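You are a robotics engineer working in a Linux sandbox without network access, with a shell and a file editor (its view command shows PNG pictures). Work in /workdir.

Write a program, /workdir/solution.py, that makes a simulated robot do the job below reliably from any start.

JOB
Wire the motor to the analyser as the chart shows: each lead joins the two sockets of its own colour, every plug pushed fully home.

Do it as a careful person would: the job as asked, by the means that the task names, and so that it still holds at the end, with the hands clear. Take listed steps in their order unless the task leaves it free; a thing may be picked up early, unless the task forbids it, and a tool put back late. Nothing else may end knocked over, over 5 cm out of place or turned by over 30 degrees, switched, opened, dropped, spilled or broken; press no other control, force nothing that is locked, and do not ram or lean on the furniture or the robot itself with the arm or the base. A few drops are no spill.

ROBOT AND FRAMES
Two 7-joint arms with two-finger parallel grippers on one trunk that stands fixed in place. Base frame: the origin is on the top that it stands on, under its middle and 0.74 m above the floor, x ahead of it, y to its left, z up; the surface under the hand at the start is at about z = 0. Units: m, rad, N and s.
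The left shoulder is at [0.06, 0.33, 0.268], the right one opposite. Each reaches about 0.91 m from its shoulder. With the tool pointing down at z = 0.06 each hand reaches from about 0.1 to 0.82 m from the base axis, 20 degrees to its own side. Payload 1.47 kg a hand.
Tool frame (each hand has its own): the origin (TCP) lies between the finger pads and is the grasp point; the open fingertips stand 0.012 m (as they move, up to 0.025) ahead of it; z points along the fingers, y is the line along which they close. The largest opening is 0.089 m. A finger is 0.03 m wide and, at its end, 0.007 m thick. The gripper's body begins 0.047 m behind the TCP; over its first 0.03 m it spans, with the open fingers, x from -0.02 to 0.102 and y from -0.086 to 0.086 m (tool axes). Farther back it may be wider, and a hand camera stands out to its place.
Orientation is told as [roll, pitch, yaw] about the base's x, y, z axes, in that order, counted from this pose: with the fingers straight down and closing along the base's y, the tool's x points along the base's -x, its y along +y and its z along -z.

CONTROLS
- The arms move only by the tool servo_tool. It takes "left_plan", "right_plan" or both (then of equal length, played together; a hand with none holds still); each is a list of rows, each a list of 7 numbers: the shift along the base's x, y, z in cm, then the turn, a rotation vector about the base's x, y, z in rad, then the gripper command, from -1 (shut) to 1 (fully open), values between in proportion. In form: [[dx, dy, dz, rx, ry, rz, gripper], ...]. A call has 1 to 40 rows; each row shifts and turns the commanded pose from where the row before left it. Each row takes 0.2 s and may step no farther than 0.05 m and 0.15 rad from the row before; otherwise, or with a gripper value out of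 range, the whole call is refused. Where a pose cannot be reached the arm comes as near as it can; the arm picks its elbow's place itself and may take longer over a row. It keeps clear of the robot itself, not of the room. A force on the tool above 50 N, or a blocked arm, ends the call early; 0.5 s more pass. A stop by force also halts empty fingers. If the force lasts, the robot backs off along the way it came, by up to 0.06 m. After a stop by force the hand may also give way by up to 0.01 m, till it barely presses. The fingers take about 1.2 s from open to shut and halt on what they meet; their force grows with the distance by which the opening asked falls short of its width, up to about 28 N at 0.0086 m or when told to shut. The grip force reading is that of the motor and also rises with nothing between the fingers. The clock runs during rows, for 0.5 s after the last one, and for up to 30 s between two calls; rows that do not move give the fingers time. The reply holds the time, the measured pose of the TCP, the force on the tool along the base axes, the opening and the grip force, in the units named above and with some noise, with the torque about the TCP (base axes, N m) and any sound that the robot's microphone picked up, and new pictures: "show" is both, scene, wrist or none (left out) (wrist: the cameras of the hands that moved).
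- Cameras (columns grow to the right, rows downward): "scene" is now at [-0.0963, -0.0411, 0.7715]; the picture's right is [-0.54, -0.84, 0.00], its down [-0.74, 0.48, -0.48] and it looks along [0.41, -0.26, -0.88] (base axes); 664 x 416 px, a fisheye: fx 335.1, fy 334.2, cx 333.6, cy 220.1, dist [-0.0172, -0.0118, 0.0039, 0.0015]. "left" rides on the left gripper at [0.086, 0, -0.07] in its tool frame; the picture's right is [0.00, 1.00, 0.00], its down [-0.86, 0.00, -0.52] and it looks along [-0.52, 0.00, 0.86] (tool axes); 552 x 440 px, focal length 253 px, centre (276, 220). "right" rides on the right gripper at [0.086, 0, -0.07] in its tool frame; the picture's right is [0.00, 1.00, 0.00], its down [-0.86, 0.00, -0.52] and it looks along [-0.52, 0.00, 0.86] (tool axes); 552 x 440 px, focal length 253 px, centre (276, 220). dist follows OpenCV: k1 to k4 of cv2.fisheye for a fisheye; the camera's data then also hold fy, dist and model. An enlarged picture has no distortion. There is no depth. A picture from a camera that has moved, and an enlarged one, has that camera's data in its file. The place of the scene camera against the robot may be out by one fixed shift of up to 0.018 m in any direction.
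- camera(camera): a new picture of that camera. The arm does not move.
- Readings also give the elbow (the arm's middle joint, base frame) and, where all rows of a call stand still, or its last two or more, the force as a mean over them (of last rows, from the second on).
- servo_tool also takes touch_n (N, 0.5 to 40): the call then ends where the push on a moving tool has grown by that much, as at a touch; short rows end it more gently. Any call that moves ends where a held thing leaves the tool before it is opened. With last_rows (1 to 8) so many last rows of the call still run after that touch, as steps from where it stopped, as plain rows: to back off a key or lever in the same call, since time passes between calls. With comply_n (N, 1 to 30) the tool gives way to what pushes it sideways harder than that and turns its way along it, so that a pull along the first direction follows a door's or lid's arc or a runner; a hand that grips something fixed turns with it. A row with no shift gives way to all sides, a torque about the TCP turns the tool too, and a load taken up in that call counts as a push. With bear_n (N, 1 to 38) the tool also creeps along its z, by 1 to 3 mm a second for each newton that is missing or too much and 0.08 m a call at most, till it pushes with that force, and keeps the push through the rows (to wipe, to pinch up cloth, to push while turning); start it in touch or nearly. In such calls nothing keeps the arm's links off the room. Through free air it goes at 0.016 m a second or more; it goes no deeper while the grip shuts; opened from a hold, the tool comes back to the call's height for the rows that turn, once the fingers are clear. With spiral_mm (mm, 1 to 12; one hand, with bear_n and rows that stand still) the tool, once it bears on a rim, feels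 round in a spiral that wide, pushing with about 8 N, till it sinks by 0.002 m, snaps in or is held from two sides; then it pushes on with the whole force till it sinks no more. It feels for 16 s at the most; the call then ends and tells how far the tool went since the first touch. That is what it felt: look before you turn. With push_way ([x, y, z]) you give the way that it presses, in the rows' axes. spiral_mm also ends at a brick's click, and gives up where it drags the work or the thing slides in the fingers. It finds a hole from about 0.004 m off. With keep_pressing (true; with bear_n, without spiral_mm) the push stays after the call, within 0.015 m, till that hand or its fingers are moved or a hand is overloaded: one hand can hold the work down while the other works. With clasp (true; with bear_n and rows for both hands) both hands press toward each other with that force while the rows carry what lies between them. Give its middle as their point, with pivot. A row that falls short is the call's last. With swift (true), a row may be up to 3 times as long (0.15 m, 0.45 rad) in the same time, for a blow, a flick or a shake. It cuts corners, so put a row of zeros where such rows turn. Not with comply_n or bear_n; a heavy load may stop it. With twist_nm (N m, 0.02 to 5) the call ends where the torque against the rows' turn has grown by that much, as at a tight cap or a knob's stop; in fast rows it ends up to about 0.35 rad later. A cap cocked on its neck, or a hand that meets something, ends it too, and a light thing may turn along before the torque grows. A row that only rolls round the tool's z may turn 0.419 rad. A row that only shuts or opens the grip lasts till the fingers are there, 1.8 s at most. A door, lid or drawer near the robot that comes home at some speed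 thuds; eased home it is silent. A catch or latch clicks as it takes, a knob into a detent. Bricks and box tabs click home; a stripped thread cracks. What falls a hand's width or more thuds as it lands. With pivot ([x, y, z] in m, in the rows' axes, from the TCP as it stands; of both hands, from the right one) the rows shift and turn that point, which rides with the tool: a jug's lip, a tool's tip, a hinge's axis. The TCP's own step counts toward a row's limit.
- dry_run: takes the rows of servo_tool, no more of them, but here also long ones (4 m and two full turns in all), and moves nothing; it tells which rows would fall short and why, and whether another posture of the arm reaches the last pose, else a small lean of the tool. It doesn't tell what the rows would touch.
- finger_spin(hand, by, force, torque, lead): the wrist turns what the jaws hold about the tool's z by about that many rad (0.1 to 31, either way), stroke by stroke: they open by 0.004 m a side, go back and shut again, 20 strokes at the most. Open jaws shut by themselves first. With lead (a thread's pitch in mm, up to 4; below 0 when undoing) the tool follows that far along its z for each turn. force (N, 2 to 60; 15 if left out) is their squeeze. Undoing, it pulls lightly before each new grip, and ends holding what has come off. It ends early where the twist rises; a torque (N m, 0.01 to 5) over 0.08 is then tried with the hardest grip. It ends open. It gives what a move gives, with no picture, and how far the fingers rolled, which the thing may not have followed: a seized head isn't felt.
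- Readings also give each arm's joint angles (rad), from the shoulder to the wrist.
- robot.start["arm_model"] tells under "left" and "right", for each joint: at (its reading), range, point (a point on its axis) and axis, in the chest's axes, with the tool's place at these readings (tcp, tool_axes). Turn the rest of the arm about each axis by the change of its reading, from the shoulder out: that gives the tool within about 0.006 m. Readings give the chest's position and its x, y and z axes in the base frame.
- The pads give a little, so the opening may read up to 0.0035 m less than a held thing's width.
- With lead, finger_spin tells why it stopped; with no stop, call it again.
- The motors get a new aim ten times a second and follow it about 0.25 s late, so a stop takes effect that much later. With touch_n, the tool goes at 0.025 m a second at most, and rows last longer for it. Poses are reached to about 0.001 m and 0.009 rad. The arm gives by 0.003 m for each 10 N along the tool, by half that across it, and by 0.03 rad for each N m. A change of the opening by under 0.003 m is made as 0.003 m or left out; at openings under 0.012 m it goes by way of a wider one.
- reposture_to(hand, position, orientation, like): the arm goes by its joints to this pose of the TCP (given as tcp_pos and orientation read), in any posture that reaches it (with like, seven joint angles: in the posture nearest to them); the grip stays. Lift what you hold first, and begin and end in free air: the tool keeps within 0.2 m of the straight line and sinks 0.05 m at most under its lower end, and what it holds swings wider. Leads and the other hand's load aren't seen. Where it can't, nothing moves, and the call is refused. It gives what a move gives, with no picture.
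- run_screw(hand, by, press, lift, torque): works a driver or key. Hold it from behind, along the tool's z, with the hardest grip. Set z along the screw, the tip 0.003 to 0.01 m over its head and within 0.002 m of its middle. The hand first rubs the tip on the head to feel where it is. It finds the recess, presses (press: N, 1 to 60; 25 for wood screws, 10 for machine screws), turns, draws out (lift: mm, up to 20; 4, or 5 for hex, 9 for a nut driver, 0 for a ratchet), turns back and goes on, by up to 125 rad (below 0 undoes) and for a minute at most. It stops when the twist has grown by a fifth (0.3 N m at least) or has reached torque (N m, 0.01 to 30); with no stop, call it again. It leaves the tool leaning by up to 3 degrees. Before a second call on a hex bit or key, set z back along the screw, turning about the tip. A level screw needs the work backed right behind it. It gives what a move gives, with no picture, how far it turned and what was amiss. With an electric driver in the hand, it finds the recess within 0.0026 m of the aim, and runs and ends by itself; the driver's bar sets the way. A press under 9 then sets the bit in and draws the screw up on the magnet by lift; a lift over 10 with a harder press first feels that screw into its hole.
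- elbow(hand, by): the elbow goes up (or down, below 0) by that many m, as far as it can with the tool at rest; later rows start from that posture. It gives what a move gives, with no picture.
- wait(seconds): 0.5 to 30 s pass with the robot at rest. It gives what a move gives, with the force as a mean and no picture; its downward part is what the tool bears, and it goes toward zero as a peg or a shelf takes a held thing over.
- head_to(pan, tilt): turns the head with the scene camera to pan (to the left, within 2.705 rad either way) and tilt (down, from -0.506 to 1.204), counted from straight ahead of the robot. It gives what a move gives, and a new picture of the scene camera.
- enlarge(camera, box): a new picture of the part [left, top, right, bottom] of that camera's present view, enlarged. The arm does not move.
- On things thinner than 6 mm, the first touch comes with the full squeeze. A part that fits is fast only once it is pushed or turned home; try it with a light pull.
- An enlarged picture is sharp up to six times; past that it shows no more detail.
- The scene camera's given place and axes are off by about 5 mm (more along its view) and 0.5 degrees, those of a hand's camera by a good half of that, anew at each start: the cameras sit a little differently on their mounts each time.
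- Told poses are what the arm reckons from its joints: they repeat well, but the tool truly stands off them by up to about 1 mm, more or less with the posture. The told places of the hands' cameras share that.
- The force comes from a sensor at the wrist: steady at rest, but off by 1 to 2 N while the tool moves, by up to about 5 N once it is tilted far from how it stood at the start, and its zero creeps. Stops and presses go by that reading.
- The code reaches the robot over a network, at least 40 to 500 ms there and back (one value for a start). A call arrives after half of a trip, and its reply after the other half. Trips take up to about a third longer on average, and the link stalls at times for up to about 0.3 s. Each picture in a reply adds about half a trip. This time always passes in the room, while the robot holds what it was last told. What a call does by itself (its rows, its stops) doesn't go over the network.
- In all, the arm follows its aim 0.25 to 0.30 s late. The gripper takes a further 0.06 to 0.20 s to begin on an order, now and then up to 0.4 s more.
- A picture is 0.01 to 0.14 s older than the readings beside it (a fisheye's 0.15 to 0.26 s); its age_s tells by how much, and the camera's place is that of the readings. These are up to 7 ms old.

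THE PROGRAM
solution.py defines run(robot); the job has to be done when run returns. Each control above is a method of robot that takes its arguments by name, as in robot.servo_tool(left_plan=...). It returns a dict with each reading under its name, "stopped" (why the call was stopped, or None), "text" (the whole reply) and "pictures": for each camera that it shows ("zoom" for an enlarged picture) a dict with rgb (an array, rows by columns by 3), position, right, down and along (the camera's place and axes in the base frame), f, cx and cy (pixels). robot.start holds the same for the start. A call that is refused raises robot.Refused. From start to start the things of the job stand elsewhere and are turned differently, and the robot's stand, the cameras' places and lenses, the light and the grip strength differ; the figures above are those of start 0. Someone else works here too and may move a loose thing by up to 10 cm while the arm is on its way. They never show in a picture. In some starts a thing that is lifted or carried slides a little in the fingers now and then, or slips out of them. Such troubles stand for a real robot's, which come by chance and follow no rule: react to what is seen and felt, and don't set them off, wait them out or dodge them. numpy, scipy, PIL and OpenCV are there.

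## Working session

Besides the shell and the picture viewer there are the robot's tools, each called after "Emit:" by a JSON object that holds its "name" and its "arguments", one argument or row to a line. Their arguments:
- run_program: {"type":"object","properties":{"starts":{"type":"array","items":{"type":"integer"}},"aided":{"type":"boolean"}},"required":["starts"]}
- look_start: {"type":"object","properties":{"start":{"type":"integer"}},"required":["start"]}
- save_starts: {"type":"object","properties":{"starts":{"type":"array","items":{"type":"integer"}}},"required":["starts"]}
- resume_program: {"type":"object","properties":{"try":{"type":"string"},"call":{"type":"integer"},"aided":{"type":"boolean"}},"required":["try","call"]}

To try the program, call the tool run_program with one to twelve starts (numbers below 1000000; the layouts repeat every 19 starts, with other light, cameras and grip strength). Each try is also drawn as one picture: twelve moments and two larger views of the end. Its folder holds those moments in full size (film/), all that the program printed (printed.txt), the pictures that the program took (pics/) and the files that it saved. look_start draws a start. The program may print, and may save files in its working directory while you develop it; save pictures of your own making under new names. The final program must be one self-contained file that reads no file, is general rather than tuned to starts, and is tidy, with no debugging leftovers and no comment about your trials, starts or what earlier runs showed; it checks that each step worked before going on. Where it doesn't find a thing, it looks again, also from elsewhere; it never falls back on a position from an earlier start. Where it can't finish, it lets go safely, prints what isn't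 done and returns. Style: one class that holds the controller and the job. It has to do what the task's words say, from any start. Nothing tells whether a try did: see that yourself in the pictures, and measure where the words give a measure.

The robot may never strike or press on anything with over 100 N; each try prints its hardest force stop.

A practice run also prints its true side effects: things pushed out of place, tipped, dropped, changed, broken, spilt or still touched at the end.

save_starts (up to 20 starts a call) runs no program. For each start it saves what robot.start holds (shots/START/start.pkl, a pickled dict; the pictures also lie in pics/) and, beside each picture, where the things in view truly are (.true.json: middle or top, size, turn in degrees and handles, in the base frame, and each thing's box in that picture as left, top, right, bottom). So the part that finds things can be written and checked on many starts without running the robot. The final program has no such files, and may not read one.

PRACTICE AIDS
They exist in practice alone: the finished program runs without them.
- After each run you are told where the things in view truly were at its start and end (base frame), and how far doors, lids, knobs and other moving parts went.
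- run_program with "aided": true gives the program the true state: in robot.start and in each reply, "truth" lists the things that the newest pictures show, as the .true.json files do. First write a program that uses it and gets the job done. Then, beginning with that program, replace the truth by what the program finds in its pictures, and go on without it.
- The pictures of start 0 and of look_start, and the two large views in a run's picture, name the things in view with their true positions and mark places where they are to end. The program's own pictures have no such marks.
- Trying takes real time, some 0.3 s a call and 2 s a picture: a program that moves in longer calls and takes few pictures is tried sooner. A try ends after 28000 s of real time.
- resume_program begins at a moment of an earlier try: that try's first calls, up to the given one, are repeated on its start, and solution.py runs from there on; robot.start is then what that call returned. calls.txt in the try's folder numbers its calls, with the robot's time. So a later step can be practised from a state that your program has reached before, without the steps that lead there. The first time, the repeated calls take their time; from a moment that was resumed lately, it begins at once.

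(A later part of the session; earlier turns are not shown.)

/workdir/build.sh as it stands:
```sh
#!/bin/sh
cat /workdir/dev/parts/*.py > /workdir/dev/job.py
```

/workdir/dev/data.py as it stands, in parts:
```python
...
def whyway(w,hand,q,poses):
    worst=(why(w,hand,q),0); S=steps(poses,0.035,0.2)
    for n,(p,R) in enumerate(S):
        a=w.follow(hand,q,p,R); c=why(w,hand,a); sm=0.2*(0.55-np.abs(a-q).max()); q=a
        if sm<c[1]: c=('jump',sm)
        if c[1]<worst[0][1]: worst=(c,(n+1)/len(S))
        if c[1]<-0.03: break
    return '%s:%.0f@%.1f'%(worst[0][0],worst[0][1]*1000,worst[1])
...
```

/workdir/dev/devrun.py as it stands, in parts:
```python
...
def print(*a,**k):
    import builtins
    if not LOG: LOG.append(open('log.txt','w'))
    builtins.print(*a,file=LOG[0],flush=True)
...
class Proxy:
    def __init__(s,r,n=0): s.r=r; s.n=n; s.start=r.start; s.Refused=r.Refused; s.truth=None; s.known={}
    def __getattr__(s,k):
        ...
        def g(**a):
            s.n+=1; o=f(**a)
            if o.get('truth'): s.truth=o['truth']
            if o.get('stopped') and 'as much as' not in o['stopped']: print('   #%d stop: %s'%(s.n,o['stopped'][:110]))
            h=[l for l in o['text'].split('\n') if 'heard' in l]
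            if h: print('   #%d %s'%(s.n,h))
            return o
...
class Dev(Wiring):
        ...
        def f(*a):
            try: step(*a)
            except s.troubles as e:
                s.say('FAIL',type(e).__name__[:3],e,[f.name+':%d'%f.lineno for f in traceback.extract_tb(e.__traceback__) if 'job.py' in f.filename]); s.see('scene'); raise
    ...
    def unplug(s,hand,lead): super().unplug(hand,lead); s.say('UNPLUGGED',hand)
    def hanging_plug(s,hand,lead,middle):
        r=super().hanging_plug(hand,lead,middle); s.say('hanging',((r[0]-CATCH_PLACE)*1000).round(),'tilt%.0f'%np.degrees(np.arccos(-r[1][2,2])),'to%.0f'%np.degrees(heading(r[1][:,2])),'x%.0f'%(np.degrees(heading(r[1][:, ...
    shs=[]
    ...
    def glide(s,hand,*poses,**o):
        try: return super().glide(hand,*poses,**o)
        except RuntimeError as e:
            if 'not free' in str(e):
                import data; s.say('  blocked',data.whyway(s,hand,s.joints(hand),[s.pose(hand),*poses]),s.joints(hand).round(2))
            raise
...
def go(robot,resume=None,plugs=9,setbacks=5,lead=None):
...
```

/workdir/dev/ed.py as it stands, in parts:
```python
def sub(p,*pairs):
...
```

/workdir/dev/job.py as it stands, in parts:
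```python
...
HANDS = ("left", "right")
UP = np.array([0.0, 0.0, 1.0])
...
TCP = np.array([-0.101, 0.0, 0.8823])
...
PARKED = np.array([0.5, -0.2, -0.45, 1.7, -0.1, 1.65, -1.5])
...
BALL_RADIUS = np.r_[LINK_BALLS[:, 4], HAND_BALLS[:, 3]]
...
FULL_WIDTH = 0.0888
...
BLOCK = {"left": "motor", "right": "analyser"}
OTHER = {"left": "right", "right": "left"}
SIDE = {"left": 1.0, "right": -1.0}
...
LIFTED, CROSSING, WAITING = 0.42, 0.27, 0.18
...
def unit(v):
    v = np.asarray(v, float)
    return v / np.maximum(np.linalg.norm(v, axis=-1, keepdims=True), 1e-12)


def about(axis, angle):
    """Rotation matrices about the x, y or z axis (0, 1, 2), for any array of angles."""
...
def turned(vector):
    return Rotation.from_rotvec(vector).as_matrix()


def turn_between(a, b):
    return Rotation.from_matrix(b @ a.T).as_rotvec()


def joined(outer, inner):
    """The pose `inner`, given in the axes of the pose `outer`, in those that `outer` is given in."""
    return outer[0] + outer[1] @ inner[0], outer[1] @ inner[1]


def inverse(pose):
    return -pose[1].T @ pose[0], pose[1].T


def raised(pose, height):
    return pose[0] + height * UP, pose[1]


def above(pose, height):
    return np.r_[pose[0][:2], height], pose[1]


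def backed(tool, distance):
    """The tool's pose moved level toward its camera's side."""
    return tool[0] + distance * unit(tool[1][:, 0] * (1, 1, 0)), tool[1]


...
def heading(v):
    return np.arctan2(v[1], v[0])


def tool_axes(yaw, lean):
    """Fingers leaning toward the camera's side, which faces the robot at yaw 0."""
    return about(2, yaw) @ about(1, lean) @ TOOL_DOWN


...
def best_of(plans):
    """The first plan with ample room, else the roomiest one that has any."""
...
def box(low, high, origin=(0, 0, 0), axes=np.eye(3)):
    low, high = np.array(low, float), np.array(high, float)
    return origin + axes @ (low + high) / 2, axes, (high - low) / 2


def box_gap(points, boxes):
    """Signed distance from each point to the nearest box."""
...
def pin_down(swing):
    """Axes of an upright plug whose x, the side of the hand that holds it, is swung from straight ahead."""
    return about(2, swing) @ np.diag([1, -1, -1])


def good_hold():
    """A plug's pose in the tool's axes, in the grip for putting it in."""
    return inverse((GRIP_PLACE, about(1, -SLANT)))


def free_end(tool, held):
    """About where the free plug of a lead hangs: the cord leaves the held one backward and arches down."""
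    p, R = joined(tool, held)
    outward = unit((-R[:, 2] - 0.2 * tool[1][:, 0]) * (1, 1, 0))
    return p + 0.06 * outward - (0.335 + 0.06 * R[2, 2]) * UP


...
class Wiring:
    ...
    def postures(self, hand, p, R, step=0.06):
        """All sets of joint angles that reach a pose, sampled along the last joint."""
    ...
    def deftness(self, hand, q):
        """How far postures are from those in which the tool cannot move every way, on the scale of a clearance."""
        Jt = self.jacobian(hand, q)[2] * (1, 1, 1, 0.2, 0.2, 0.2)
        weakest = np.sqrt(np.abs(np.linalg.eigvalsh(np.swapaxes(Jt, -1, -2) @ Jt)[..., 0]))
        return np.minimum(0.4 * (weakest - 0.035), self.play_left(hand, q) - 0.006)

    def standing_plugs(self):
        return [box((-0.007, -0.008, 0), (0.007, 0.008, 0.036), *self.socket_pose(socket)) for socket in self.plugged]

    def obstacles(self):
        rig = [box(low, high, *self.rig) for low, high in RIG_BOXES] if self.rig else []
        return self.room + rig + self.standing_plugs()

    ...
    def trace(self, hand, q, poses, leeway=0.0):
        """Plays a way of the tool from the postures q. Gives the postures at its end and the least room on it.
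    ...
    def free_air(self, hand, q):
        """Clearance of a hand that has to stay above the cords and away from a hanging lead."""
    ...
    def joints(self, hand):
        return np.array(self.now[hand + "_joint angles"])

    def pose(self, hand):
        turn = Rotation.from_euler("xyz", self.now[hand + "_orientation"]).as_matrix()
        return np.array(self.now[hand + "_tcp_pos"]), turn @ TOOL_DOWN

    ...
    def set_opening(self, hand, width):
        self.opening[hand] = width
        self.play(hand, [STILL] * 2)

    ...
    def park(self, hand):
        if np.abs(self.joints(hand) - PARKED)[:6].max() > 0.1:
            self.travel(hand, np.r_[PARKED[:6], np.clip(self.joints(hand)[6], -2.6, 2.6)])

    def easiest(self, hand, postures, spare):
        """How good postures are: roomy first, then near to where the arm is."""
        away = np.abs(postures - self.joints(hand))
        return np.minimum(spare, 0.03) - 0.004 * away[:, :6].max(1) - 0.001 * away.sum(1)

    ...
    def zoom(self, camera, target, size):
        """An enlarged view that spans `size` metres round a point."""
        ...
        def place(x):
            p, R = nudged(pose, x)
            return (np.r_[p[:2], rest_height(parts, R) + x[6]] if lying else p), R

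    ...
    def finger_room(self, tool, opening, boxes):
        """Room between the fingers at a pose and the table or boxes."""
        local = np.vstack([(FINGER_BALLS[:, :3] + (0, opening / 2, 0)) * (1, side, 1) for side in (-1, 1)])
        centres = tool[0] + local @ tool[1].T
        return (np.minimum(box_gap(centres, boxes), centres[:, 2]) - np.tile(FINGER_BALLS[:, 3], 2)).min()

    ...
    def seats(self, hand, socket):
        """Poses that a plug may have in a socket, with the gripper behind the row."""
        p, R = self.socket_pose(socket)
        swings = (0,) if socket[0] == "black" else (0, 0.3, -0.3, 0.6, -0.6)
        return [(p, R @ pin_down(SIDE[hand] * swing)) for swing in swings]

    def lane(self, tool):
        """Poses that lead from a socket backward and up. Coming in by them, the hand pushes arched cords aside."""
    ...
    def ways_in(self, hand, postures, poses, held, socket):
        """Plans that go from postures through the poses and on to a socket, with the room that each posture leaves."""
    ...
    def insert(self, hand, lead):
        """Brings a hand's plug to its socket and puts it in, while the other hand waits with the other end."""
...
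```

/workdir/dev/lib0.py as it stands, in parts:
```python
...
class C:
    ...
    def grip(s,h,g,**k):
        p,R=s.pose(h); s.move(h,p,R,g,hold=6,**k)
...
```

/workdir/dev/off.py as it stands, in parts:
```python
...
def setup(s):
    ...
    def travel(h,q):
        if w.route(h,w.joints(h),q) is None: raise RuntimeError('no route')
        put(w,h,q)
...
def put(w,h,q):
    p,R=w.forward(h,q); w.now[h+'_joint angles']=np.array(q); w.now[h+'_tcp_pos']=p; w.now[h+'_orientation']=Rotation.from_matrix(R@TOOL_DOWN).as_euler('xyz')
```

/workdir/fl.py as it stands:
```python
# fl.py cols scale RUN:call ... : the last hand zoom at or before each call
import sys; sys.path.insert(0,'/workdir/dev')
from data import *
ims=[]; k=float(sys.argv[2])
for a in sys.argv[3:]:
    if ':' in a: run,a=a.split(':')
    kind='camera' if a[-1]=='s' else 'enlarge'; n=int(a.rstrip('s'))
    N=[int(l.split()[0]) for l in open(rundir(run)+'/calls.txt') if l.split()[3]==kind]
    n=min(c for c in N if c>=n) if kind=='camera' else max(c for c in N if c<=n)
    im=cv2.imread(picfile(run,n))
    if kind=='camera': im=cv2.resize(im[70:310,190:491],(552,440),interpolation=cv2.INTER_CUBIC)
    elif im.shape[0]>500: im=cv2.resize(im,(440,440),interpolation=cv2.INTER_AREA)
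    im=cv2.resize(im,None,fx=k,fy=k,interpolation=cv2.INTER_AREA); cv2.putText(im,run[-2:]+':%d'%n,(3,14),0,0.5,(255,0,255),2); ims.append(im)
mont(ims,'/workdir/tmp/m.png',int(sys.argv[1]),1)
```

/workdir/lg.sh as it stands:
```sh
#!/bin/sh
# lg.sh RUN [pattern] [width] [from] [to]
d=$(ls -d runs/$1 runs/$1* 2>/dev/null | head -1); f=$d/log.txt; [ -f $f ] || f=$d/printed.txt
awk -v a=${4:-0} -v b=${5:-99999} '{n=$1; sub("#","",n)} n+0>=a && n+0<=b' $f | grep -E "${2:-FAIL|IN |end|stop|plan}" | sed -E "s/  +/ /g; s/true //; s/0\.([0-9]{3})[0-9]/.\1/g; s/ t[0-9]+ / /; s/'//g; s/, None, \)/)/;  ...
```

```bash
cd /workdir; cat > tmp/t21.py <<'E'
import sys; sys.path.insert(0,'/workdir/dev')
from off import *
for s in range(19):
  o=[]
  for hand in HANDS:
    w=setup(s); holder=OTHER[hand]
    for lead in ('black','orange' if hand=='left' else 'blue','blue' if hand=='left' else 'orange'):
        seat=w.seats(hand,(lead,BLOCK[hand]))[0]; end=joined(seat,inverse(good_hold())); over,entry,top=w.lane(end)
        Q=w.postures(hand,*end,step=0.1); d=w.deftness(hand,Q); poses=[end,over,entry,above(entry,CROSSING)]
        r=np.minimum(w.trace(hand,Q,poses)[1],d); k=r.argmax()
        o.append('%-16s'%(whyway(w,hand,Q[k],poses) if r[k]<d[k] else 'deft%.0f'%(d[k]*1000)))
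  ch=w.room[-1]; foot=ch[0]-ch[1]@(0.05,0,0.1415); 
  print('%2d rig %.2f %5.2f %3.0f'%(s,*w.rig[0][:2],np.degrees(heading(w.rig[1][:,0]))),'gap %.2f'%((foot-w.rig[0])@unit(ch[1][:,0]*(1,1,0))),' '.join(o))
E
python3 tmp/t21.py
```

```text
 0 rig 0.38 -0.05  -1 gap 0.14 chart7:16@0.4    chart7:12@0.5    chart7:22@0.5    chart7:15@0.4    chart7:10@0.4    chart7:9@0.4    
 1 rig 0.34 -0.04   1 gap 0.12 chart7:11@0.4    chart7:13@0.4    chart7:16@0.4    chart7:18@0.4    chart7:16@0.4    chart7:13@0.4   
 2 rig 0.35 -0.03   9 gap 0.15 chart7:17@0.5    chart7:21@0.5    rig7:25@0.0      chart7:16@0.4    chart7:12@0.4    chart7:12@0.4   
 3 rig 0.25  0.01  -1 gap 0.19 rig7:25@0.0      rig7:25@0.0      rig7:25@0.0      rig7:31@0.0      rig7:31@0.0      rig7:31@0.0     
 4 rig 0.36 -0.04  17 gap 0.16 deft24           rig7:25@0.0      rig7:25@0.0      deft27           chart7:13@0.5    chart7:10@0.4   
 5 rig 0.32  0.04  -4 gap 0.16 chart7:14@0.5    chart7:16@0.4    chart7:12@0.4    chart7:27@0.5    deft30           rig7:31@0.0     
 6 rig 0.25 -0.08  -1 gap 0.20 rig7:25@0.0      rig7:25@0.0      rig7:25@0.0      rig7:31@0.0      rig7:31@0.0      rig7:31@0.0     
 7 rig 0.21  0.00  12 gap 0.19 deft24           rig7:25@0.0      rig7:25@0.0      rig7:31@0.0      rig7:31@0.0      rig7:31@0.0     
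 8 rig 0.20 -0.04   4 gap 0.18 deft24           deft24           rig7:25@0.0      deft31           rig7:31@0.0      chart7:30@0.5   
 9 rig 0.37 -0.01  -1 gap 0.14 chart7:17@0.4    chart7:12@0.5    chart7:20@0.5    chart7:18@0.4    chart7:14@0.4    chart7:15@0.4   
10 rig 0.34 -0.05  -1 gap 0.18 rig7:25@0.0      rig7:25@0.0      rig7:25@0.0      rig7:31@0.0      rig7:31@0.0      rig7:31@0.0     
11 rig 0.21 -0.03 -12 gap 0.20 rig7:25@0.0      rig7:25@0.0      rig7:25@0.0      deft31           deft30           deft29          
12 rig 0.36 -0.05  -5 gap 0.18 rig7:25@0.0      rig7:25@0.0      rig7:25@0.0      deft31           rig7:31@0.0      rig7:31@0.0     
13 rig 0.39 -0.04   7 gap 0.15 chart7:19@0.5    deft24           rig7:25@0.0      chart7:14@0.4    chart7:17@0.4    chart7:13@0.4   
14 rig 0.28 -0.04  -9 gap 0.19 rig7:25@0.0      rig7:25@0.0      rig7:25@0.0      rig7:31@0.0      rig7:31@0.0      rig7:31@0.0     
15 rig 0.28 -0.04 -10 gap 0.14 chart7:13@0.4    chart7:13@0.4    chart7:14@0.0    chart7:11@0.5    chart7:19@0.5    rig7:31@0.0     
16 rig 0.27  0.01 -16 gap 0.17 chart7:22@0.5    chart7:14@0.5    chart7:17@0.4    deft30           deft31           deft31          
17 rig 0.36 -0.04  15 gap 0.19 deft24           rig7:25@0.0      rig7:25@0.0      deft30           deft30           chart7:11@0.5   
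18 rig 0.28  0.03  -7 gap 0.18 rig7:25@0.0      rig7:25@0.0      rig7:25@0.0      deft28           deft30           rig7:31@0.0     
```

```bash
cd /workdir; cat dev/ed.py; cat > tmp/e1.py <<'E'
import sys; sys.path.insert(0,'/workdir/dev')
from ed import sub
sub('05_things',
 (('# Where the free plug','# Heights of the TCP'),'''# Where the free plug of a lifted lead is to hang. A hand's swing is the direction in which its body leans, from
# straight ahead toward its own side: the swings that suit the catching hand, and those that holder and catcher try.
CATCH_PLACE = np.array([0.29, 0.0, 0.24])
CATCH_SWINGS = (0.85, 2.3)
FIRST_SWINGS = ((1.57, 1.4), (2.0, 1.0), (1.2, 1.9))

'''))
sub('16_plugs',
 (('def faced(','def pitch_of'),'''def faced(plug, swing):
    """An upright plug turned about its pin till its x is swung so far from straight ahead."""
    p, R = plug
    across = unit(np.cross(R[:, 2], pin_down(swing)[:, 0]))
    return p, np.column_stack([np.cross(across, R[:, 2]), across, R[:, 2]])


'''))
sub('30_arm',
 ('def clearance(self, hand, q, floor=0.0):','def clearance(self, hand, q, floor=0.0, alone=False):'),
 ('''        gap = np.minimum(box_gap(centres, self.obstacles()), (np.sqrt(apart) - BALL_RADIUS - 0.02).min(-1))
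''','''        gap = np.minimum(box_gap(centres, self.obstacles()), (np.sqrt(apart) - BALL_RADIUS - 0.02).min(-1) + alone)
'''),
 ('def trace(self, hand, q, poses, leeway=0.0):','def trace(self, hand, q, poses, leeway=0.0, alone=False):'),
 ('least = self.clearance(hand, q)\n','least = self.clearance(hand, q, alone=alone)\n'),
 ('np.minimum(ease + leeway, self.clearance(hand, after)))','np.minimum(ease + leeway, self.clearance(hand, after, alone=alone)))'))
sub('50_find',
 (('    def hanging_plug','        heights = middle'),'''    def hanging_plug(self, hand, lead, swing):
        """The pose of the plug that hangs at the catching place, from two views that have the table behind it."""
        middle = CATCH_PLACE
        tool = joined((middle, pin_down(swing)), inverse(good_hold()))
        p, R = raised(backed(tool, 0.1), 0.15)
        stands = [(p + aside * R[:, 1], R) for aside in (0.045, -0.045)]
        self.get_ready(hand, lead, [*stands, backed(tool, 0.1), tool])
        views = []
        for stand in stands:
            self.glide(hand, stand)
            self.now = self.robot.wait(seconds=2)
            views.append(self.zoom(hand, middle + 0.01 * UP, 0.24))
'''))
sub('55_plan',
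 (('    def ways_in','    def waiting_pose'),'''    def ways_in(self, hand, postures, start, held, socket):
        """Plans that go from postures at a pose to a socket, with the room that each posture leaves."""
        for seat in self.seats(hand, socket):
            end = joined(seat, inverse(held))
            over, entry, _ = self.lane(end)
            way = [above(entry, np.clip(start[0][2], WAITING, CROSSING)), entry, over]
            seated, rooms = self.trace(hand, postures, [start, *way, end], alone=True)
            rooms = np.minimum(rooms, self.deftness(hand, seated))
            if self.finger_room(end, 0.016, self.standing_plugs()) > -0.002:
                yield SimpleNamespace(seat=seat, way=way, rooms=rooms, room=rooms.max(initial=-1))

    def get_ready(self, hand, lead, poses):
        """Takes a hand to the first of the poses, in a posture from which it gets through them and to its socket."""
        postures = self.postures(hand, *poses[0], step=0.1)
        ends, rooms = self.trace(hand, postures, poses)
        rooms = np.min([rooms, self.free_air(hand, postures), self.deftness(hand, postures)], 0)
        postures, ends, rooms = postures[rooms > 0], ends[rooms > 0], rooms[rooms > 0]
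        plan = best_of(self.ways_in(hand, ends, poses[-1], good_hold(), (lead, BLOCK[hand])))
        if plan is None:
            raise RuntimeError("the %s hand has no posture that leads to its socket" % hand)
        self.travel(hand, postures[self.easiest(hand, postures, 3 * np.minimum(rooms, plan.rooms)).argmax()])

    def holding_pose(self, hand, swing=np.pi / 2):
        """The pose from which a held lead hangs with its free plug at the catching place."""
        tool = np.zeros(3), tool_axes(np.pi + SIDE[hand] * swing, -0.5)
        return CATCH_PLACE - free_end(tool, self.grips[hand].held), tool[1]

'''))
sub('58_lead',
 (('    def catch(','        self.glide(hand, tool)\n'),'''    def present(self, holder, lead):
        """Hangs a held lead at the catching place. Gives its free plug's pose, with the x toward the other hand."""
        hand = OTHER[holder]
        turn, swing = FIRST_SWINGS[self.setbacks[lead] % len(FIRST_SWINGS)]
        for _ in range(3):
            holding, self.dangling = self.holding_pose(holder, turn), []
            if np.linalg.norm(turn_between(self.pose(holder)[1], holding[1])) > 0.1 or self.pose(holder)[0][2] < LIFTED + 0.02:
                self.park(hand)
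                self.get_ready(holder, lead, [holding])
            self.dangling = [box((-0.01, -0.01, -0.02), (0.01, 0.01, 0.22), CATCH_PLACE)]
            plug = self.hanging_plug(hand, lead, SIDE[hand] * swing)
            facing = (SIDE[hand] * heading(plug[1][:, 0]) - 0.3) % np.pi + 0.3 if lead == "black" else swing
            excess = facing - np.clip(facing, *CATCH_SWINGS)
            if abs(excess) < 0.15:
                return faced(plug, SIDE[hand] * facing)
            turn = np.clip(turn + excess + 0.15 * np.sign(excess), 1.0, 2.65)
        raise RuntimeError("the hanging %s plug does not face the %s hand" % (lead, hand))

    def catch(self, holder, lead):
        """Takes the free plug of a held lead with the other hand, in the grip for putting it in."""
        hand = OTHER[holder]
        self.set_opening(hand, FULL_WIDTH)
        plug = self.present(holder, lead)
        tool = joined(plug, inverse(good_hold()))
        self.dangling = [box((-0.01, -0.01, -0.02), (0.01, 0.01, 0.22), plug[0])]
        self.get_ready(hand, lead, [backed(tool, 0.1), tool])
        self.glide(hand, tool, pace=0.01)
'''))
sub('60_handle',('self.joints(hand)[None], [self.pose(hand)], grip.held','self.joints(hand)[None], self.pose(hand), grip.held'))
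E
python3 tmp/e1.py; ./build.sh; sed -i 's/def hanging_plug(s,hand,lead,middle):/def hanging_plug(s,hand,lead,swing):/; s/super().hanging_plug(hand,lead,middle)/super().hanging_plug(hand,lead,swing)/' dev/devrun.py
cat > tmp/t20.py <<'E'
import sys; sys.path.insert(0,'/workdir/dev')
from off import *
top=inverse((np.array([0.02,0,-0.013]),about(1,-np.pi/2)))
for s in map(int,sys.argv[1:]):
  for hand in HANDS:
    out=[]
    for turn in (1.0,1.57,2.1,2.65):
      for held in (good_hold(),top):
        w=setup(s); holder=OTHER[hand]; w.grips[holder]=SimpleNamespace(held=held)
        try: w.get_ready(holder,'black',[w.holding_pose(holder,turn)])
        except RuntimeError as e: out.append('H'+str(e)[:4]); continue
        o=''
        for swing in (1.0,1.4,1.9):
            put(w,hand,PARKED); w.dangling = [box((-0.01, -0.01, -0.02), (0.01, 0.01, 0.22), CATCH_PLACE)]
            tool = joined((CATCH_PLACE, pin_down(SIDE[hand]*swing)), inverse(good_hold()))
            p, R = raised(backed(tool, 0.1), 0.15)
            stands = [(p + aside * R[:, 1], R) for aside in (0.045, -0.045)]
            try: w.get_ready(hand, 'black', [*stands, backed(tool, 0.1), tool]); o+='+'
            except RuntimeError as e: o+='r' if 'route' in str(e) else 'p'; continue
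            if swing==1.4:
                q=w.trace(hand,w.joints(hand),stands)[0][0]
                for sw in (0.7,2.45):
                    put(w,hand,q); tool = joined((CATCH_PLACE, pin_down(SIDE[hand]*sw)), inverse(good_hold()))
                    try: w.get_ready(hand, 'black', [backed(tool, 0.1), tool]); o+='.'
                    except RuntimeError as e: o+='R' if 'route' in str(e) else 'P'
        out.append(o)
    print('%2d %s rig %.2f'%(s,hand[0],w.rig[0][0]),' '.join('%-5s'%o for o in out),flush=True)
E
time python3 tmp/t20.py 0 3 6 7 8 15
```

```text
def sub(p,*pairs):
    p='/workdir/dev/parts/'+p if not p.startswith('dev') else '/workdir/'+p
    s=open(p).read()
    for a,b in pairs:
        if isinstance(a,tuple):
            i=s.index(a[0]); j=s.index(a[1],i) if a[1] else len(s); s=s[:i]+b+s[j:]
        else:
            assert s.count(a)==1,(p,a,s.count(a)); s=s.replace(a,b)
    open(p,'w').write(s)Traceback (most recent call last):
  File "/workdir/tmp/e1.py", line 3, in <module>
    sub('05_things',
    ~~~^^^^^^^^^^^^^
     (('# Where the free plug','# Heights of the TCP'),'''# Where the free plug of a lifted lead is to hang. A hand's swing is the direction in which its body leans, from
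     ^^^^^^^^^^^^^^^^^^^^^^^^^^^^^^^^^^^^^^^^^^^^^^^^^^^^^^^^^^^^^^^^^^^^^^^^^^^^^^^^^^^^^^^^^^^^^^^^^^^^^^^^^^^^^^^^^^^^^^^^^^^^^^^^^^^^^^^^^^^^^^^^^^^^^^^^^^^^^^^^^^^^^
    ...<4 lines>...
    
    
    '''))
    ^^^^^
  File "/workdir/dev/ed.py", line 3, in sub
    s=open(p).read()
      ~~~~^^^
FileNotFoundError: [Errno 2] No such file or directory: '/workdir/dev/parts/05_things'
Traceback (most recent call last):
  File "/workdir/tmp/t20.py", line 10, in <module>
    try: w.get_ready(holder,'black',[w.holding_pose(holder,turn)])
                                     ~~~~~~~~~~~~~~^^^^^^^^^^^^^
TypeError: Wiring.holding_pose() takes 2 positional arguments but 3 were given

real	0m0.576s
user	0m0.540s
sys	0m0.082s
```

```bash
cd /workdir; sed -i "s|p='/workdir/dev/parts/'+p if|p='/workdir/dev/parts/'+p.replace('.py','')+'.py' if|" dev/ed.py; python3 tmp/e1.py; ./build.sh; time python3 tmp/t20.py 0 3 6 7 8 15
```

```text
 0 l rig 0.38 ++..+ ++..+ ++..+ ++..+ ++..+ ++..+ ++..+ ++..+
 0 r rig 0.38 ++..+ ++..+ ++..+ ++..+ ++..+ ++..+ ++..+ ++..+
 3 l rig 0.25 ++..+ ++..+ ++..+ ++..+ ++..+ ++..+ ++..+ ++..+
 3 r rig 0.25 ++..+ ++..+ ++..+ ++..+ ++..+ ++..+ ++..+ ++..+
 6 l rig 0.25 ++..+ ++..+ ++..+ ++..+ ++..+ ++..+ ++..+ ++..+
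 6 r rig 0.25 ++..+ ++..+ ++..+ ++..+ ++..+ ++..+ ++..+ ++..+
 7 l rig 0.21 ++..+ ++..+ ++..+ ++..+ ++..+ ++..+ ++..+ ++..+
 7 r rig 0.21 ++..+ ++..+ ++..+ ++..+ ++..+ ++..+ ++..+ ++..+
 8 l rig 0.20 ++..+ ++..+ ++..+ ++..+ ++..+ ++..+ ++..+ ++..+
 8 r rig 0.20 ++P.+ ++P.+ ++P.+ ++P.+ ++P.+ ++P.+ ++P.+ ++P.+
15 l rig 0.28 ++..+ ++..+ ++..+ ++..+ ++..+ ++..+ ++..+ ++..+
15 r rig 0.28 ++..+ ++..+ ++..+ ++..+ ++..+ ++..+ ++..+ ++..+
real	0m46.630s
user	0m46.176s
sys	0m0.309s
```

Emit:
{"name": "run_program", "arguments": {
  "starts": [41],
  "aided": true
}}

```text
start 41: the program ran to its end; ended at 225 s after 125 calls; force stops 0; side effects: sensor lead is still touched; picture: runs/034_start41/film.png
truly, at the start (base frame, m): blue phase lead middle [0.409, -0.269, 0.003]; blue phase plug middle [0.317, -0.213, 0.006], turned 69.0 degrees; blue phase plug middle [0.302, -0.252, 0.006], turned 69.0 degrees; yellow phase lead middle [0.446, 0.405, 0.003]; yellow phase plug middle [0.338, 0.412, 0.006], turned 98.0 degrees; yellow phase plug middle [0.343, 0.37, 0.006], turned 98.0 degrees; orange phase lead middle [0.383, 0.21, 0.02]; orange phase plug middle [0.346, 0.253, 0.006], turned 56.0 degrees; orange phase plug middle [0.323, 0.218, 0.006], turned 56.0 degrees; sensor lead middle [0.36, -0.365, 0.003]; sensor plug middle [0.275, -0.301, 0.006], turned 64.0 degrees; sensor plug middle [0.257, -0.339, 0.006], turned 64.0 degrees; wiring chart middle [0.531, 0.077, 0.133], turned -88.0 degrees; motor test rig middle [0.25, 0.013, 0.027], turned -91.0 degrees
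truly, at the end (base frame, m): blue phase lead middle [0.409, -0.269, 0.003]; blue phase plug middle [0.317, -0.213, 0.006], turned 69.0 degrees; blue phase plug middle [0.302, -0.252, 0.006], turned 69.0 degrees; yellow phase lead middle [0.446, 0.405, 0.003]; yellow phase plug middle [0.338, 0.412, 0.006], turned 98.0 degrees; yellow phase plug middle [0.343, 0.37, 0.006], turned 98.0 degrees; orange phase lead middle [0.383, 0.21, 0.02]; orange phase plug middle [0.346, 0.253, 0.006], turned 56.0 degrees; orange phase plug middle [0.323, 0.218, 0.006], turned 56.0 degrees; sensor lead middle [0.26, 0.046, 0.432]; sensor plug middle [0.258, 0.028, 0.251], turned 85.0 degrees
```

```bash
cd /workdir; ./lg.sh 034 'FAIL|IN |end|stop|blocked|[A-Z]{6}|hanging|spot|press|look|heard' 190
```

```text
#25 spot [.263 -.296 .007] h155 t-3.8 r2 [0.67 0.8 ] | err [ 0. -1.3 0.9] yaw154 tilt0
#29 PICKED black [3.14 0. 0.03] [(right, .017)]
#40 hanging [13. 20. -5.] tilt5 to-52 x70 [0.55 0.45] | err [-1.2 0.4 -0.9] yaw73 tilt85
#46 CAUGHT left w.017 [-11.3 0.0 30.9] b35.0 | err [-0.3 -0.6 -1. ] yaw69 tilt85
#61 HANDED right
#71 hanging [-31. 20. 2.] tilt19 to1 x2 [0.54 0.43] | err [-0.7 -1.2 -0.6] yaw176 tilt69
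#73 FAIL Ref it found no way there; nothing moved [advance, catch, present, get_ready, travel]
#85 hanging [-37. 11. 1.] tilt19 to33 x30 [0.49 0.53] | err [ 0.5 -3.6 0.6] yaw200 tilt69
#94 hanging [-43. -4. -3.] tilt19 to58 x51 [0.41 0.49] | err [-2.6 -0.9 -2.2] yaw226 tilt69
#95 FAIL Ref it found no way there; nothing moved [advance, catch, get_ready, travel]
#108 hanging [-23. 27. -0.] tilt20 to-24 x165 [0.37 0.57] | err [-1.1 -3.4 -0.4] yaw155 tilt70
#110 FAIL Ref it found no way there; nothing moved [advance, catch, present, get_ready, travel]
#122 hanging [-29. 27. -2.] tilt19 to3 x0 [0.59 0.48] | err [-1.5 -1.4 -1.2] yaw175 tilt69
#124 FAIL Ref it found no way there; nothing moved [advance, catch, present, get_ready, travel]
#125 end 0 {black: 4, blue: 0, orange: 0, yellow: 0}
```

```bash
cd /workdir; d=runs/034_start41; awk '$1>=60 && $1<=125' $d/calls.txt | grep -E "repost" | cut -c1-330
```

```text
65 138.2 s reposture_to
72 149.8 s reposture_to
77 155.1 s reposture_to
78 156.9 s reposture_to
85 168.2 s reposture_to
86 170.0 s reposture_to
87 171.8 s reposture_to
98 187.6 s reposture_to
99 190.0 s reposture_to
100 193.1 s reposture_to
107 204.6 s reposture_to
112 209.8 s reposture_to
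113 211.7 s reposture_to
120 223.7 s reposture_to
```

```bash
cd /workdir; python3 fl.py 3 0.8 034:37 034:40 034:46 034:71 034:73s 034:94 034:95s 034:110s 034:124s
```

```text
Traceback (most recent call last):
  File "/workdir/fl.py", line 9, in <module>
    n=min(c for c in N if c>=n) if kind=='camera' else max(c for c in N if c<=n)
      ~~~^^^^^^^^^^^^^^^^^^^^^^
ValueError: min() iterable argument is empty
```

View /workdir/tmp/m.png

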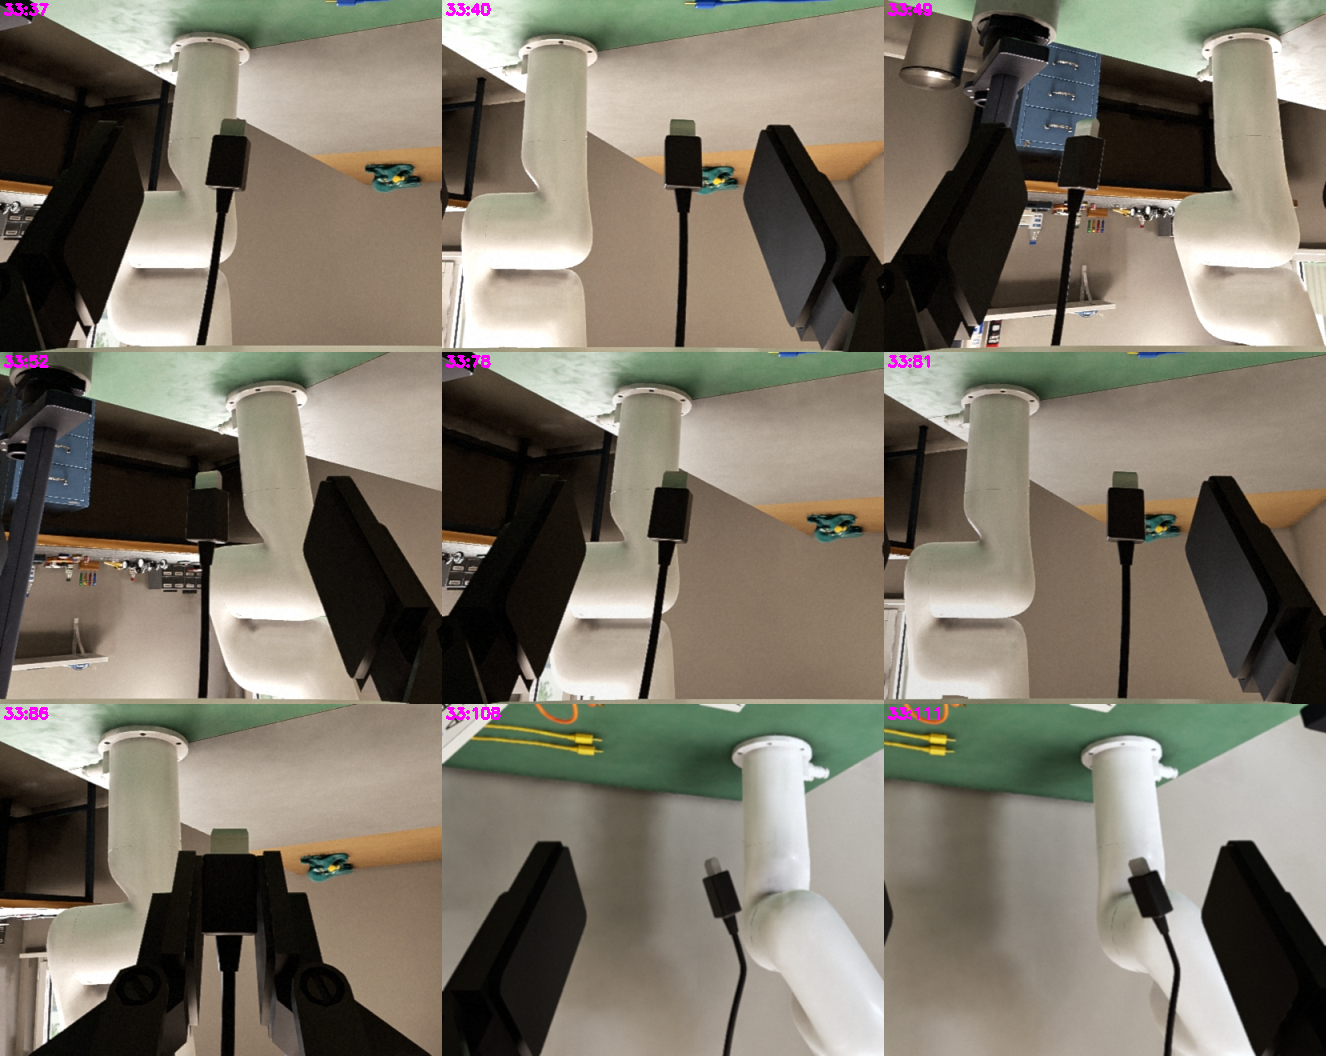

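```bash
cd /workdir; python3 - <<'E'
import sys; sys.path.insert(0,'/workdir/dev')
from ed import sub
sub('dev/devrun.py',("            s.n+=1; o=f(**a)\n","""            try: o=f(**a)
            except s.Refused as e:
                print('   #%d refused %s %s'%(s.n,k,e),{k:(np.round(v,3).tolist() if k!='hand' else v) for k,v in a.items() if 'plan' not in k},[s.last[h+'_joint angles'] for h in HANDS]); raise
            s.n+=1
            if 'left_joint angles' in o: s.last=o
"""),("s.truth=None; s.known={}","s.truth=None; s.last=r.start"))
E
grep -E "==" runs/034_start41/log.txt | tr '\n' ' '; cat > solution.py <<'E'
import sys; sys.path.insert(0,'/workdir/dev')
import devrun
def run(robot): devrun.go(robot,resume=('034',62),setbacks=1,lead='black')
E
```

```text
#18 t31 ==  #21 t34 == black #30 t69 == black #47 t100 == black #62 t135 == black #75 t152 == black #97 t183 == black #112 t207 == black 
```

Emit:
{"name": "resume_program", "arguments": {
  "try": "034_start41",
  "call": 62,
  "aided": true
}}

```text
start 41: the program ran to its end; ended at 187 s after 35 calls; force stops 0; side effects: sensor lead is still touched; picture: runs/035_start41/film.png
truly, at the start (base frame, m): blue phase lead middle [0.409, -0.269, 0.003]; blue phase plug middle [0.317, -0.213, 0.006], turned 69.0 degrees; blue phase plug middle [0.302, -0.252, 0.006], turned 69.0 degrees; yellow phase lead middle [0.446, 0.405, 0.003]; yellow phase plug middle [0.338, 0.412, 0.006], turned 98.0 degrees; yellow phase plug middle [0.343, 0.37, 0.006], turned 98.0 degrees; orange phase lead middle [0.383, 0.21, 0.02]; orange phase plug middle [0.346, 0.253, 0.006], turned 56.0 degrees; orange phase plug middle [0.323, 0.218, 0.006], turned 56.0 degrees; sensor lead middle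 [0.36, -0.365, 0.003]; sensor plug middle [0.275, -0.301, 0.006], turned 64.0 degrees; sensor plug middle [0.257, -0.339, 0.006], turned 64.0 degrees; wiring chart middle [0.531, 0.077, 0.133], turned -88.0 degrees; motor test rig middle [0.25, 0.013, 0.027], turned -91.0 degrees
truly, at the end (base frame, m): blue phase lead middle [0.409, -0.269, 0.003]; blue phase plug middle [0.317, -0.213, 0.006], turned 69.0 degrees; blue phase plug middle [0.302, -0.252, 0.006], turned 69.0 degrees; yellow phase lead middle [0.446, 0.405, 0.003]; yellow phase plug middle [0.338, 0.412, 0.006], turned 98.0 degrees; yellow phase plug middle [0.343, 0.37, 0.006], turned 98.0 degrees; orange phase lead middle [0.383, 0.21, 0.02]; orange phase plug middle [0.346, 0.253, 0.006], turned 56.0 degrees; orange phase plug middle [0.323, 0.218, 0.006], turned 56.0 degrees; sensor lead middle [0.235, 0.006, 0.432]; sensor plug middle [0.247, -0.008, 0.251], turned 137.0 degrees; sensor plug middle [0.244, 0.036, 0.528], turned 51.0 degrees; wiring chart middle [0.531, 0.077, 0.133], turned -88.0 degrees; motor test rig middle [0.25, 0.013, 0.027], turned -91.0 degrees
```

```bash
cd /workdir; ./lg.sh 035 '.' 400
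```

```text
#63 == black
#72 hanging [-31. 21. 1.] tilt19 to1 x2 [0.57 0.46] | err [-1.1 -1.4 -1. ] yaw176 tilt69
 #73 refused reposture_to it found no way there; nothing moved {hand: left, position: [0.234, 0.039, 0.547], orientation: [0.0, -0.5, -0.611], like: [-0.412, -1.017, 0.497, 1.767, 0.731, 1.78, 2.846]} [[0.478, -0.497, 0.038, 1.707, 0.452, 1.663, 2.194], [0.463, -0.195, -0.421, 1.698, -0.091, 1.651, 2.084]]
#73 FAIL Ref it found no way there; nothing moved [advance, catch, present, get_ready, travel]
#75 == black
#85 hanging [-38. 12. -1.] tilt19 to32 x30 [0.52 0.52] | err [-0.7 -2.6 -0.8] yaw200 tilt69
#94 hanging [-43. -4. -3.] tilt20 to59 x52 [0.4 0.48] | err [-2.4 0.1 -1.9] yaw227 tilt69
 #94 refused reposture_to it found no way there; nothing moved {hand: right, position: [0.112, -0.361, 0.813], orientation: [2.697, 0.917, -0.234], like: [0.739, -1.632, -0.058, 2.273, -0.876, 0.43, 0.21]} [[-0.291, -0.955, 0.492, 1.785, 0.661, 1.716, 2.845], [0.768, -0.161, -0.391, 1.754, 0.541, 1.656, 1.401]]
#94 FAIL Ref it found no way there; nothing moved [advance, catch, get_ready, travel]
#95 end 0 {black: 2, blue: 0, orange: 0, yellow: 0}
```

```bash
cd /workdir; cat > tmp/t22.py <<'E'
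import sys; sys.path.insert(0,'/workdir/dev')
from off import *
SW=range(-60,166,15)
for s in (7,8,15,1):
 for hand in HANDS[s%2:][:1]:
  for place in ((0.18,0,0.24),(0.22,0,0.24),(0.26,0,0.24),(0.22,0,0.28),(0.26,0,0.28),(0.3,0,0.28)):
    job.CATCH_PLACE[:]=place
    w=setup(s); holder=OTHER[hand]; w.grips[holder]=SimpleNamespace(held=good_hold())
    try: w.get_ready(holder,'black',[w.holding_pose(holder)])
    except RuntimeError as e: print(place,e); continue
    out=[]
    for sw in SW:
        tool=joined((CATCH_PLACE,pin_down(SIDE[hand]*np.radians(sw))),inverse(good_hold()))
        p,R=raised(backed(tool,0.1),0.15); stands=[(p+a*R[:,1],R) for a in (0.045,-0.045)]
        Q=w.postures(hand,*stands[0],step=0.1); Q=Q[np.minimum(w.free_air(hand,Q),w.deftness(hand,Q))>0]
        Q,r=w.trace(hand,Q,stands); Q=Q[r>0]; n=0
        for t in ((0,0,0),(.35,0,0),(-.35,0,0),(0,.35,0),(0,-.35,0)):
            tool=joined((CATCH_PLACE,turned(t)@pin_down(SIDE[hand]*np.radians(sw))),inverse(good_hold()))
            E,r=w.trace(hand,Q,[stands[1],backed(tool,0.07),tool])
            n+=bool((r>0).any()) and best_of(w.ways_in(hand,E[r>0],tool,good_hold(),('black',BLOCK[hand]))) is not None
        out.append('%4d'%n)
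    print('%2d %s'%(s,hand[0]),'%-16s'%str(place),''.join(out),flush=True)
print(' '*21,''.join('%4d'%k for k in SW))
E
time python3 tmp/t22.py
```

```text
 7 r (0.18, 0, 0.24)     0   0   0   4   4   5   5   5   5   5   5   5   5   0   0   0
 7 r (0.22, 0, 0.24)     0   0   0   1   4   5   5   5   5   5   5   5   5   2   0   0
 7 r (0.26, 0, 0.24)     0   0   0   0   3   5   5   5   5   5   5   5   5   4   0   0
 7 r (0.22, 0, 0.28)     0   0   0   0   4   5   5   5   5   5   5   5   5   2   0   0
 7 r (0.26, 0, 0.28)     0   0   0   0   3   5   5   5   5   5   5   5   5   5   0   0
 7 r (0.3, 0, 0.28)      0   0   0   0   0   4   5   5   5   5   5   5   5   5   0   0
 8 l (0.18, 0, 0.24)     0   0   0   4   4   5   5   5   5   5   4   3   1   0   0   0
 8 l (0.22, 0, 0.24)     0   0   0   0   4   5   0   5   5   5   5   4   3   2   0   0
 8 l (0.26, 0, 0.24)     0   0   0   0   0   3   5   5   5   5   5   5   4   4   0   0
 8 l (0.22, 0, 0.28)     0   0   0   0   0   5   3   4   5   5   5   5   4   2   0   0
 8 l (0.26, 0, 0.28)     0   0   0   0   0   4   5   0   5   5   5   5   5   5   0   0
 8 l (0.3, 0, 0.28)      0   0   0   0   0   0   4   5   5   5   5   5   5   5   0   0
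15 r (0.18, 0, 0.24)     0   0   0   4   4   5   5   5   5   5   4   4   4   0   0   0
15 r (0.22, 0, 0.24)     0   0   0   1   4   5   5   5   5   5   5   4   4   2   0   0
15 r (0.26, 0, 0.24)     0   0   0   0   4   5   5   5   5   5   5   5   4   3   0   0
15 r (0.22, 0, 0.28)     0   0   0   0   4   5   5   5   5   5   5   5   5   2   0   0
15 r (0.26, 0, 0.28)     0   0   0   0   0   5   5   5   5   5   5   5   5   5   0   0
15 r (0.3, 0, 0.28)      0   0   0   0   0   4   5   5   5   5   5   5   5   5   0   0
 1 r (0.18, 0, 0.24)     0   0   0   4   4   5   5   5   5   5   4   4   3   0   0   0
 1 r (0.22, 0, 0.24)     0   0   0   1   4   5   5   5   5   5   5   4   4   2   0   0
 1 r (0.26, 0, 0.24)     0   0   0   0   4   5   5   5   5   5   5   5   4   3   0   0
 1 r (0.22, 0, 0.28)     0   0   0   0   4   5   5   5   5   5   5   5   5   2   0   0
 1 r (0.26, 0, 0.28)     0   0   0   0   0   5   5   5   5   5   5   5   5   5   0   0
 1 r (0.3, 0, 0.28)      0   0   0   0   0   5   5   5   5   5   5   5   5   5   0   0
                       -60 -45 -30 -15   0  15  30  45  60  75  90 105 120 135 150 165
real	1m20.258s
user	1m19.853s
sys	0m0.139s
```

```bash
cd /workdir; cat > tmp/t23.py <<'E'
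import sys; sys.path.insert(0,'/workdir/dev')
from off import *
def hp(w,hand,swing,lean):
    tool = np.zeros(3), tool_axes(np.pi + SIDE[hand] * swing, lean)
    return CATCH_PLACE - free_end(tool, good_hold()), tool[1]
for place in ((0.25,0,0.26),(0.25,0,0.23)):
 job.CATCH_PLACE[:]=place
 for lean in (-0.5,-0.25,0):
  for s,hand in ((7,'right'),(8,'left')):
   o=[]
   for sw in (0.4,1.4,2.1):
    w=setup(s)
    tool=joined((CATCH_PLACE,pin_down(SIDE[hand]*sw)),inverse(good_hold()))
    p,R=raised(backed(tool,0.1),0.15); poses=[(p+a*R[:,1],R) for a in (0.045,-0.045)]+[backed(tool,0.1),tool]
    try: w.get_ready(hand,'black',poses)
    except RuntimeError: o.append('-'); continue
    q,r=w.trace(hand,w.joints(hand),poses+[hp(w,hand,1.57,lean)],alone=True)
    ok=[t for t in np.arange(0.3,2.8,0.1) if w.trace(hand,q,[hp(w,hand,a,lean) for a in np.linspace(1.57,t,4)],alone=True)[1][0]>0]
    o.append('r%3.0f %.1f-%.1f'%(r[0]*1000,min(ok,default=0),max(ok,default=0)))
   print(place,lean,hand[0],' | '.join(o),hp(w,hand,1.57,lean)[0].round(2),flush=True)
E
time python3 tmp/t23.py
```

```text
(0.25, 0, 0.26) -0.5 r r 42 0.4-2.4 | r 70 0.4-2.3 | r 28 0.4-2.2 [ 0.25 -0.07  0.57]
(0.25, 0, 0.26) -0.5 l r -6 0.4-2.2 | r 37 0.3-2.5 | r 13 0.3-2.6 [0.25 0.07 0.57]
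(0.25, 0, 0.26) -0.25 r r 42 0.3-2.2 | r 70 0.3-2.2 | r 28 0.3-2.1 [ 0.25 -0.06  0.57]
(0.25, 0, 0.26) -0.25 l r 15 0.3-2.1 | r 37 0.3-2.4 | r 13 0.3-2.5 [0.25 0.06 0.57]
(0.25, 0, 0.26) 0 r r 42 0.3-2.0 | r 53 0.3-2.0 | r 28 0.3-2.0 [ 0.25 -0.05  0.58]
(0.25, 0, 0.26) 0 l r 15 0.3-2.0 | r 37 0.3-2.1 | r 13 0.3-2.2 [0.25 0.05 0.58]
(0.25, 0, 0.23) -0.5 r r 30 0.3-2.1 | r 58 0.3-2.3 | r 14 0.3-2.2 [ 0.25 -0.07  0.54]
(0.25, 0, 0.23) -0.5 l - | r 14 0.3-2.5 | r 13 0.3-2.6 [0.25 0.07 0.54]
(0.25, 0, 0.23) -0.25 r r 30 0.3-2.0 | r 58 0.3-2.2 | r 14 0.3-2.1 [ 0.25 -0.06  0.54]
(0.25, 0, 0.23) -0.25 l - | r 14 0.3-2.4 | r 13 0.3-2.5 [0.25 0.06 0.54]
(0.25, 0, 0.23) 0 r r 30 0.3-1.9 | r 58 0.3-2.1 | r 14 0.3-2.0 [ 0.25 -0.05  0.55]
(0.25, 0, 0.23) 0 l - | r 14 0.3-2.2 | r 13 0.3-2.4 [0.25 0.05 0.55]
real	0m7.692s
user	0m7.705s
sys	0m0.110s
```

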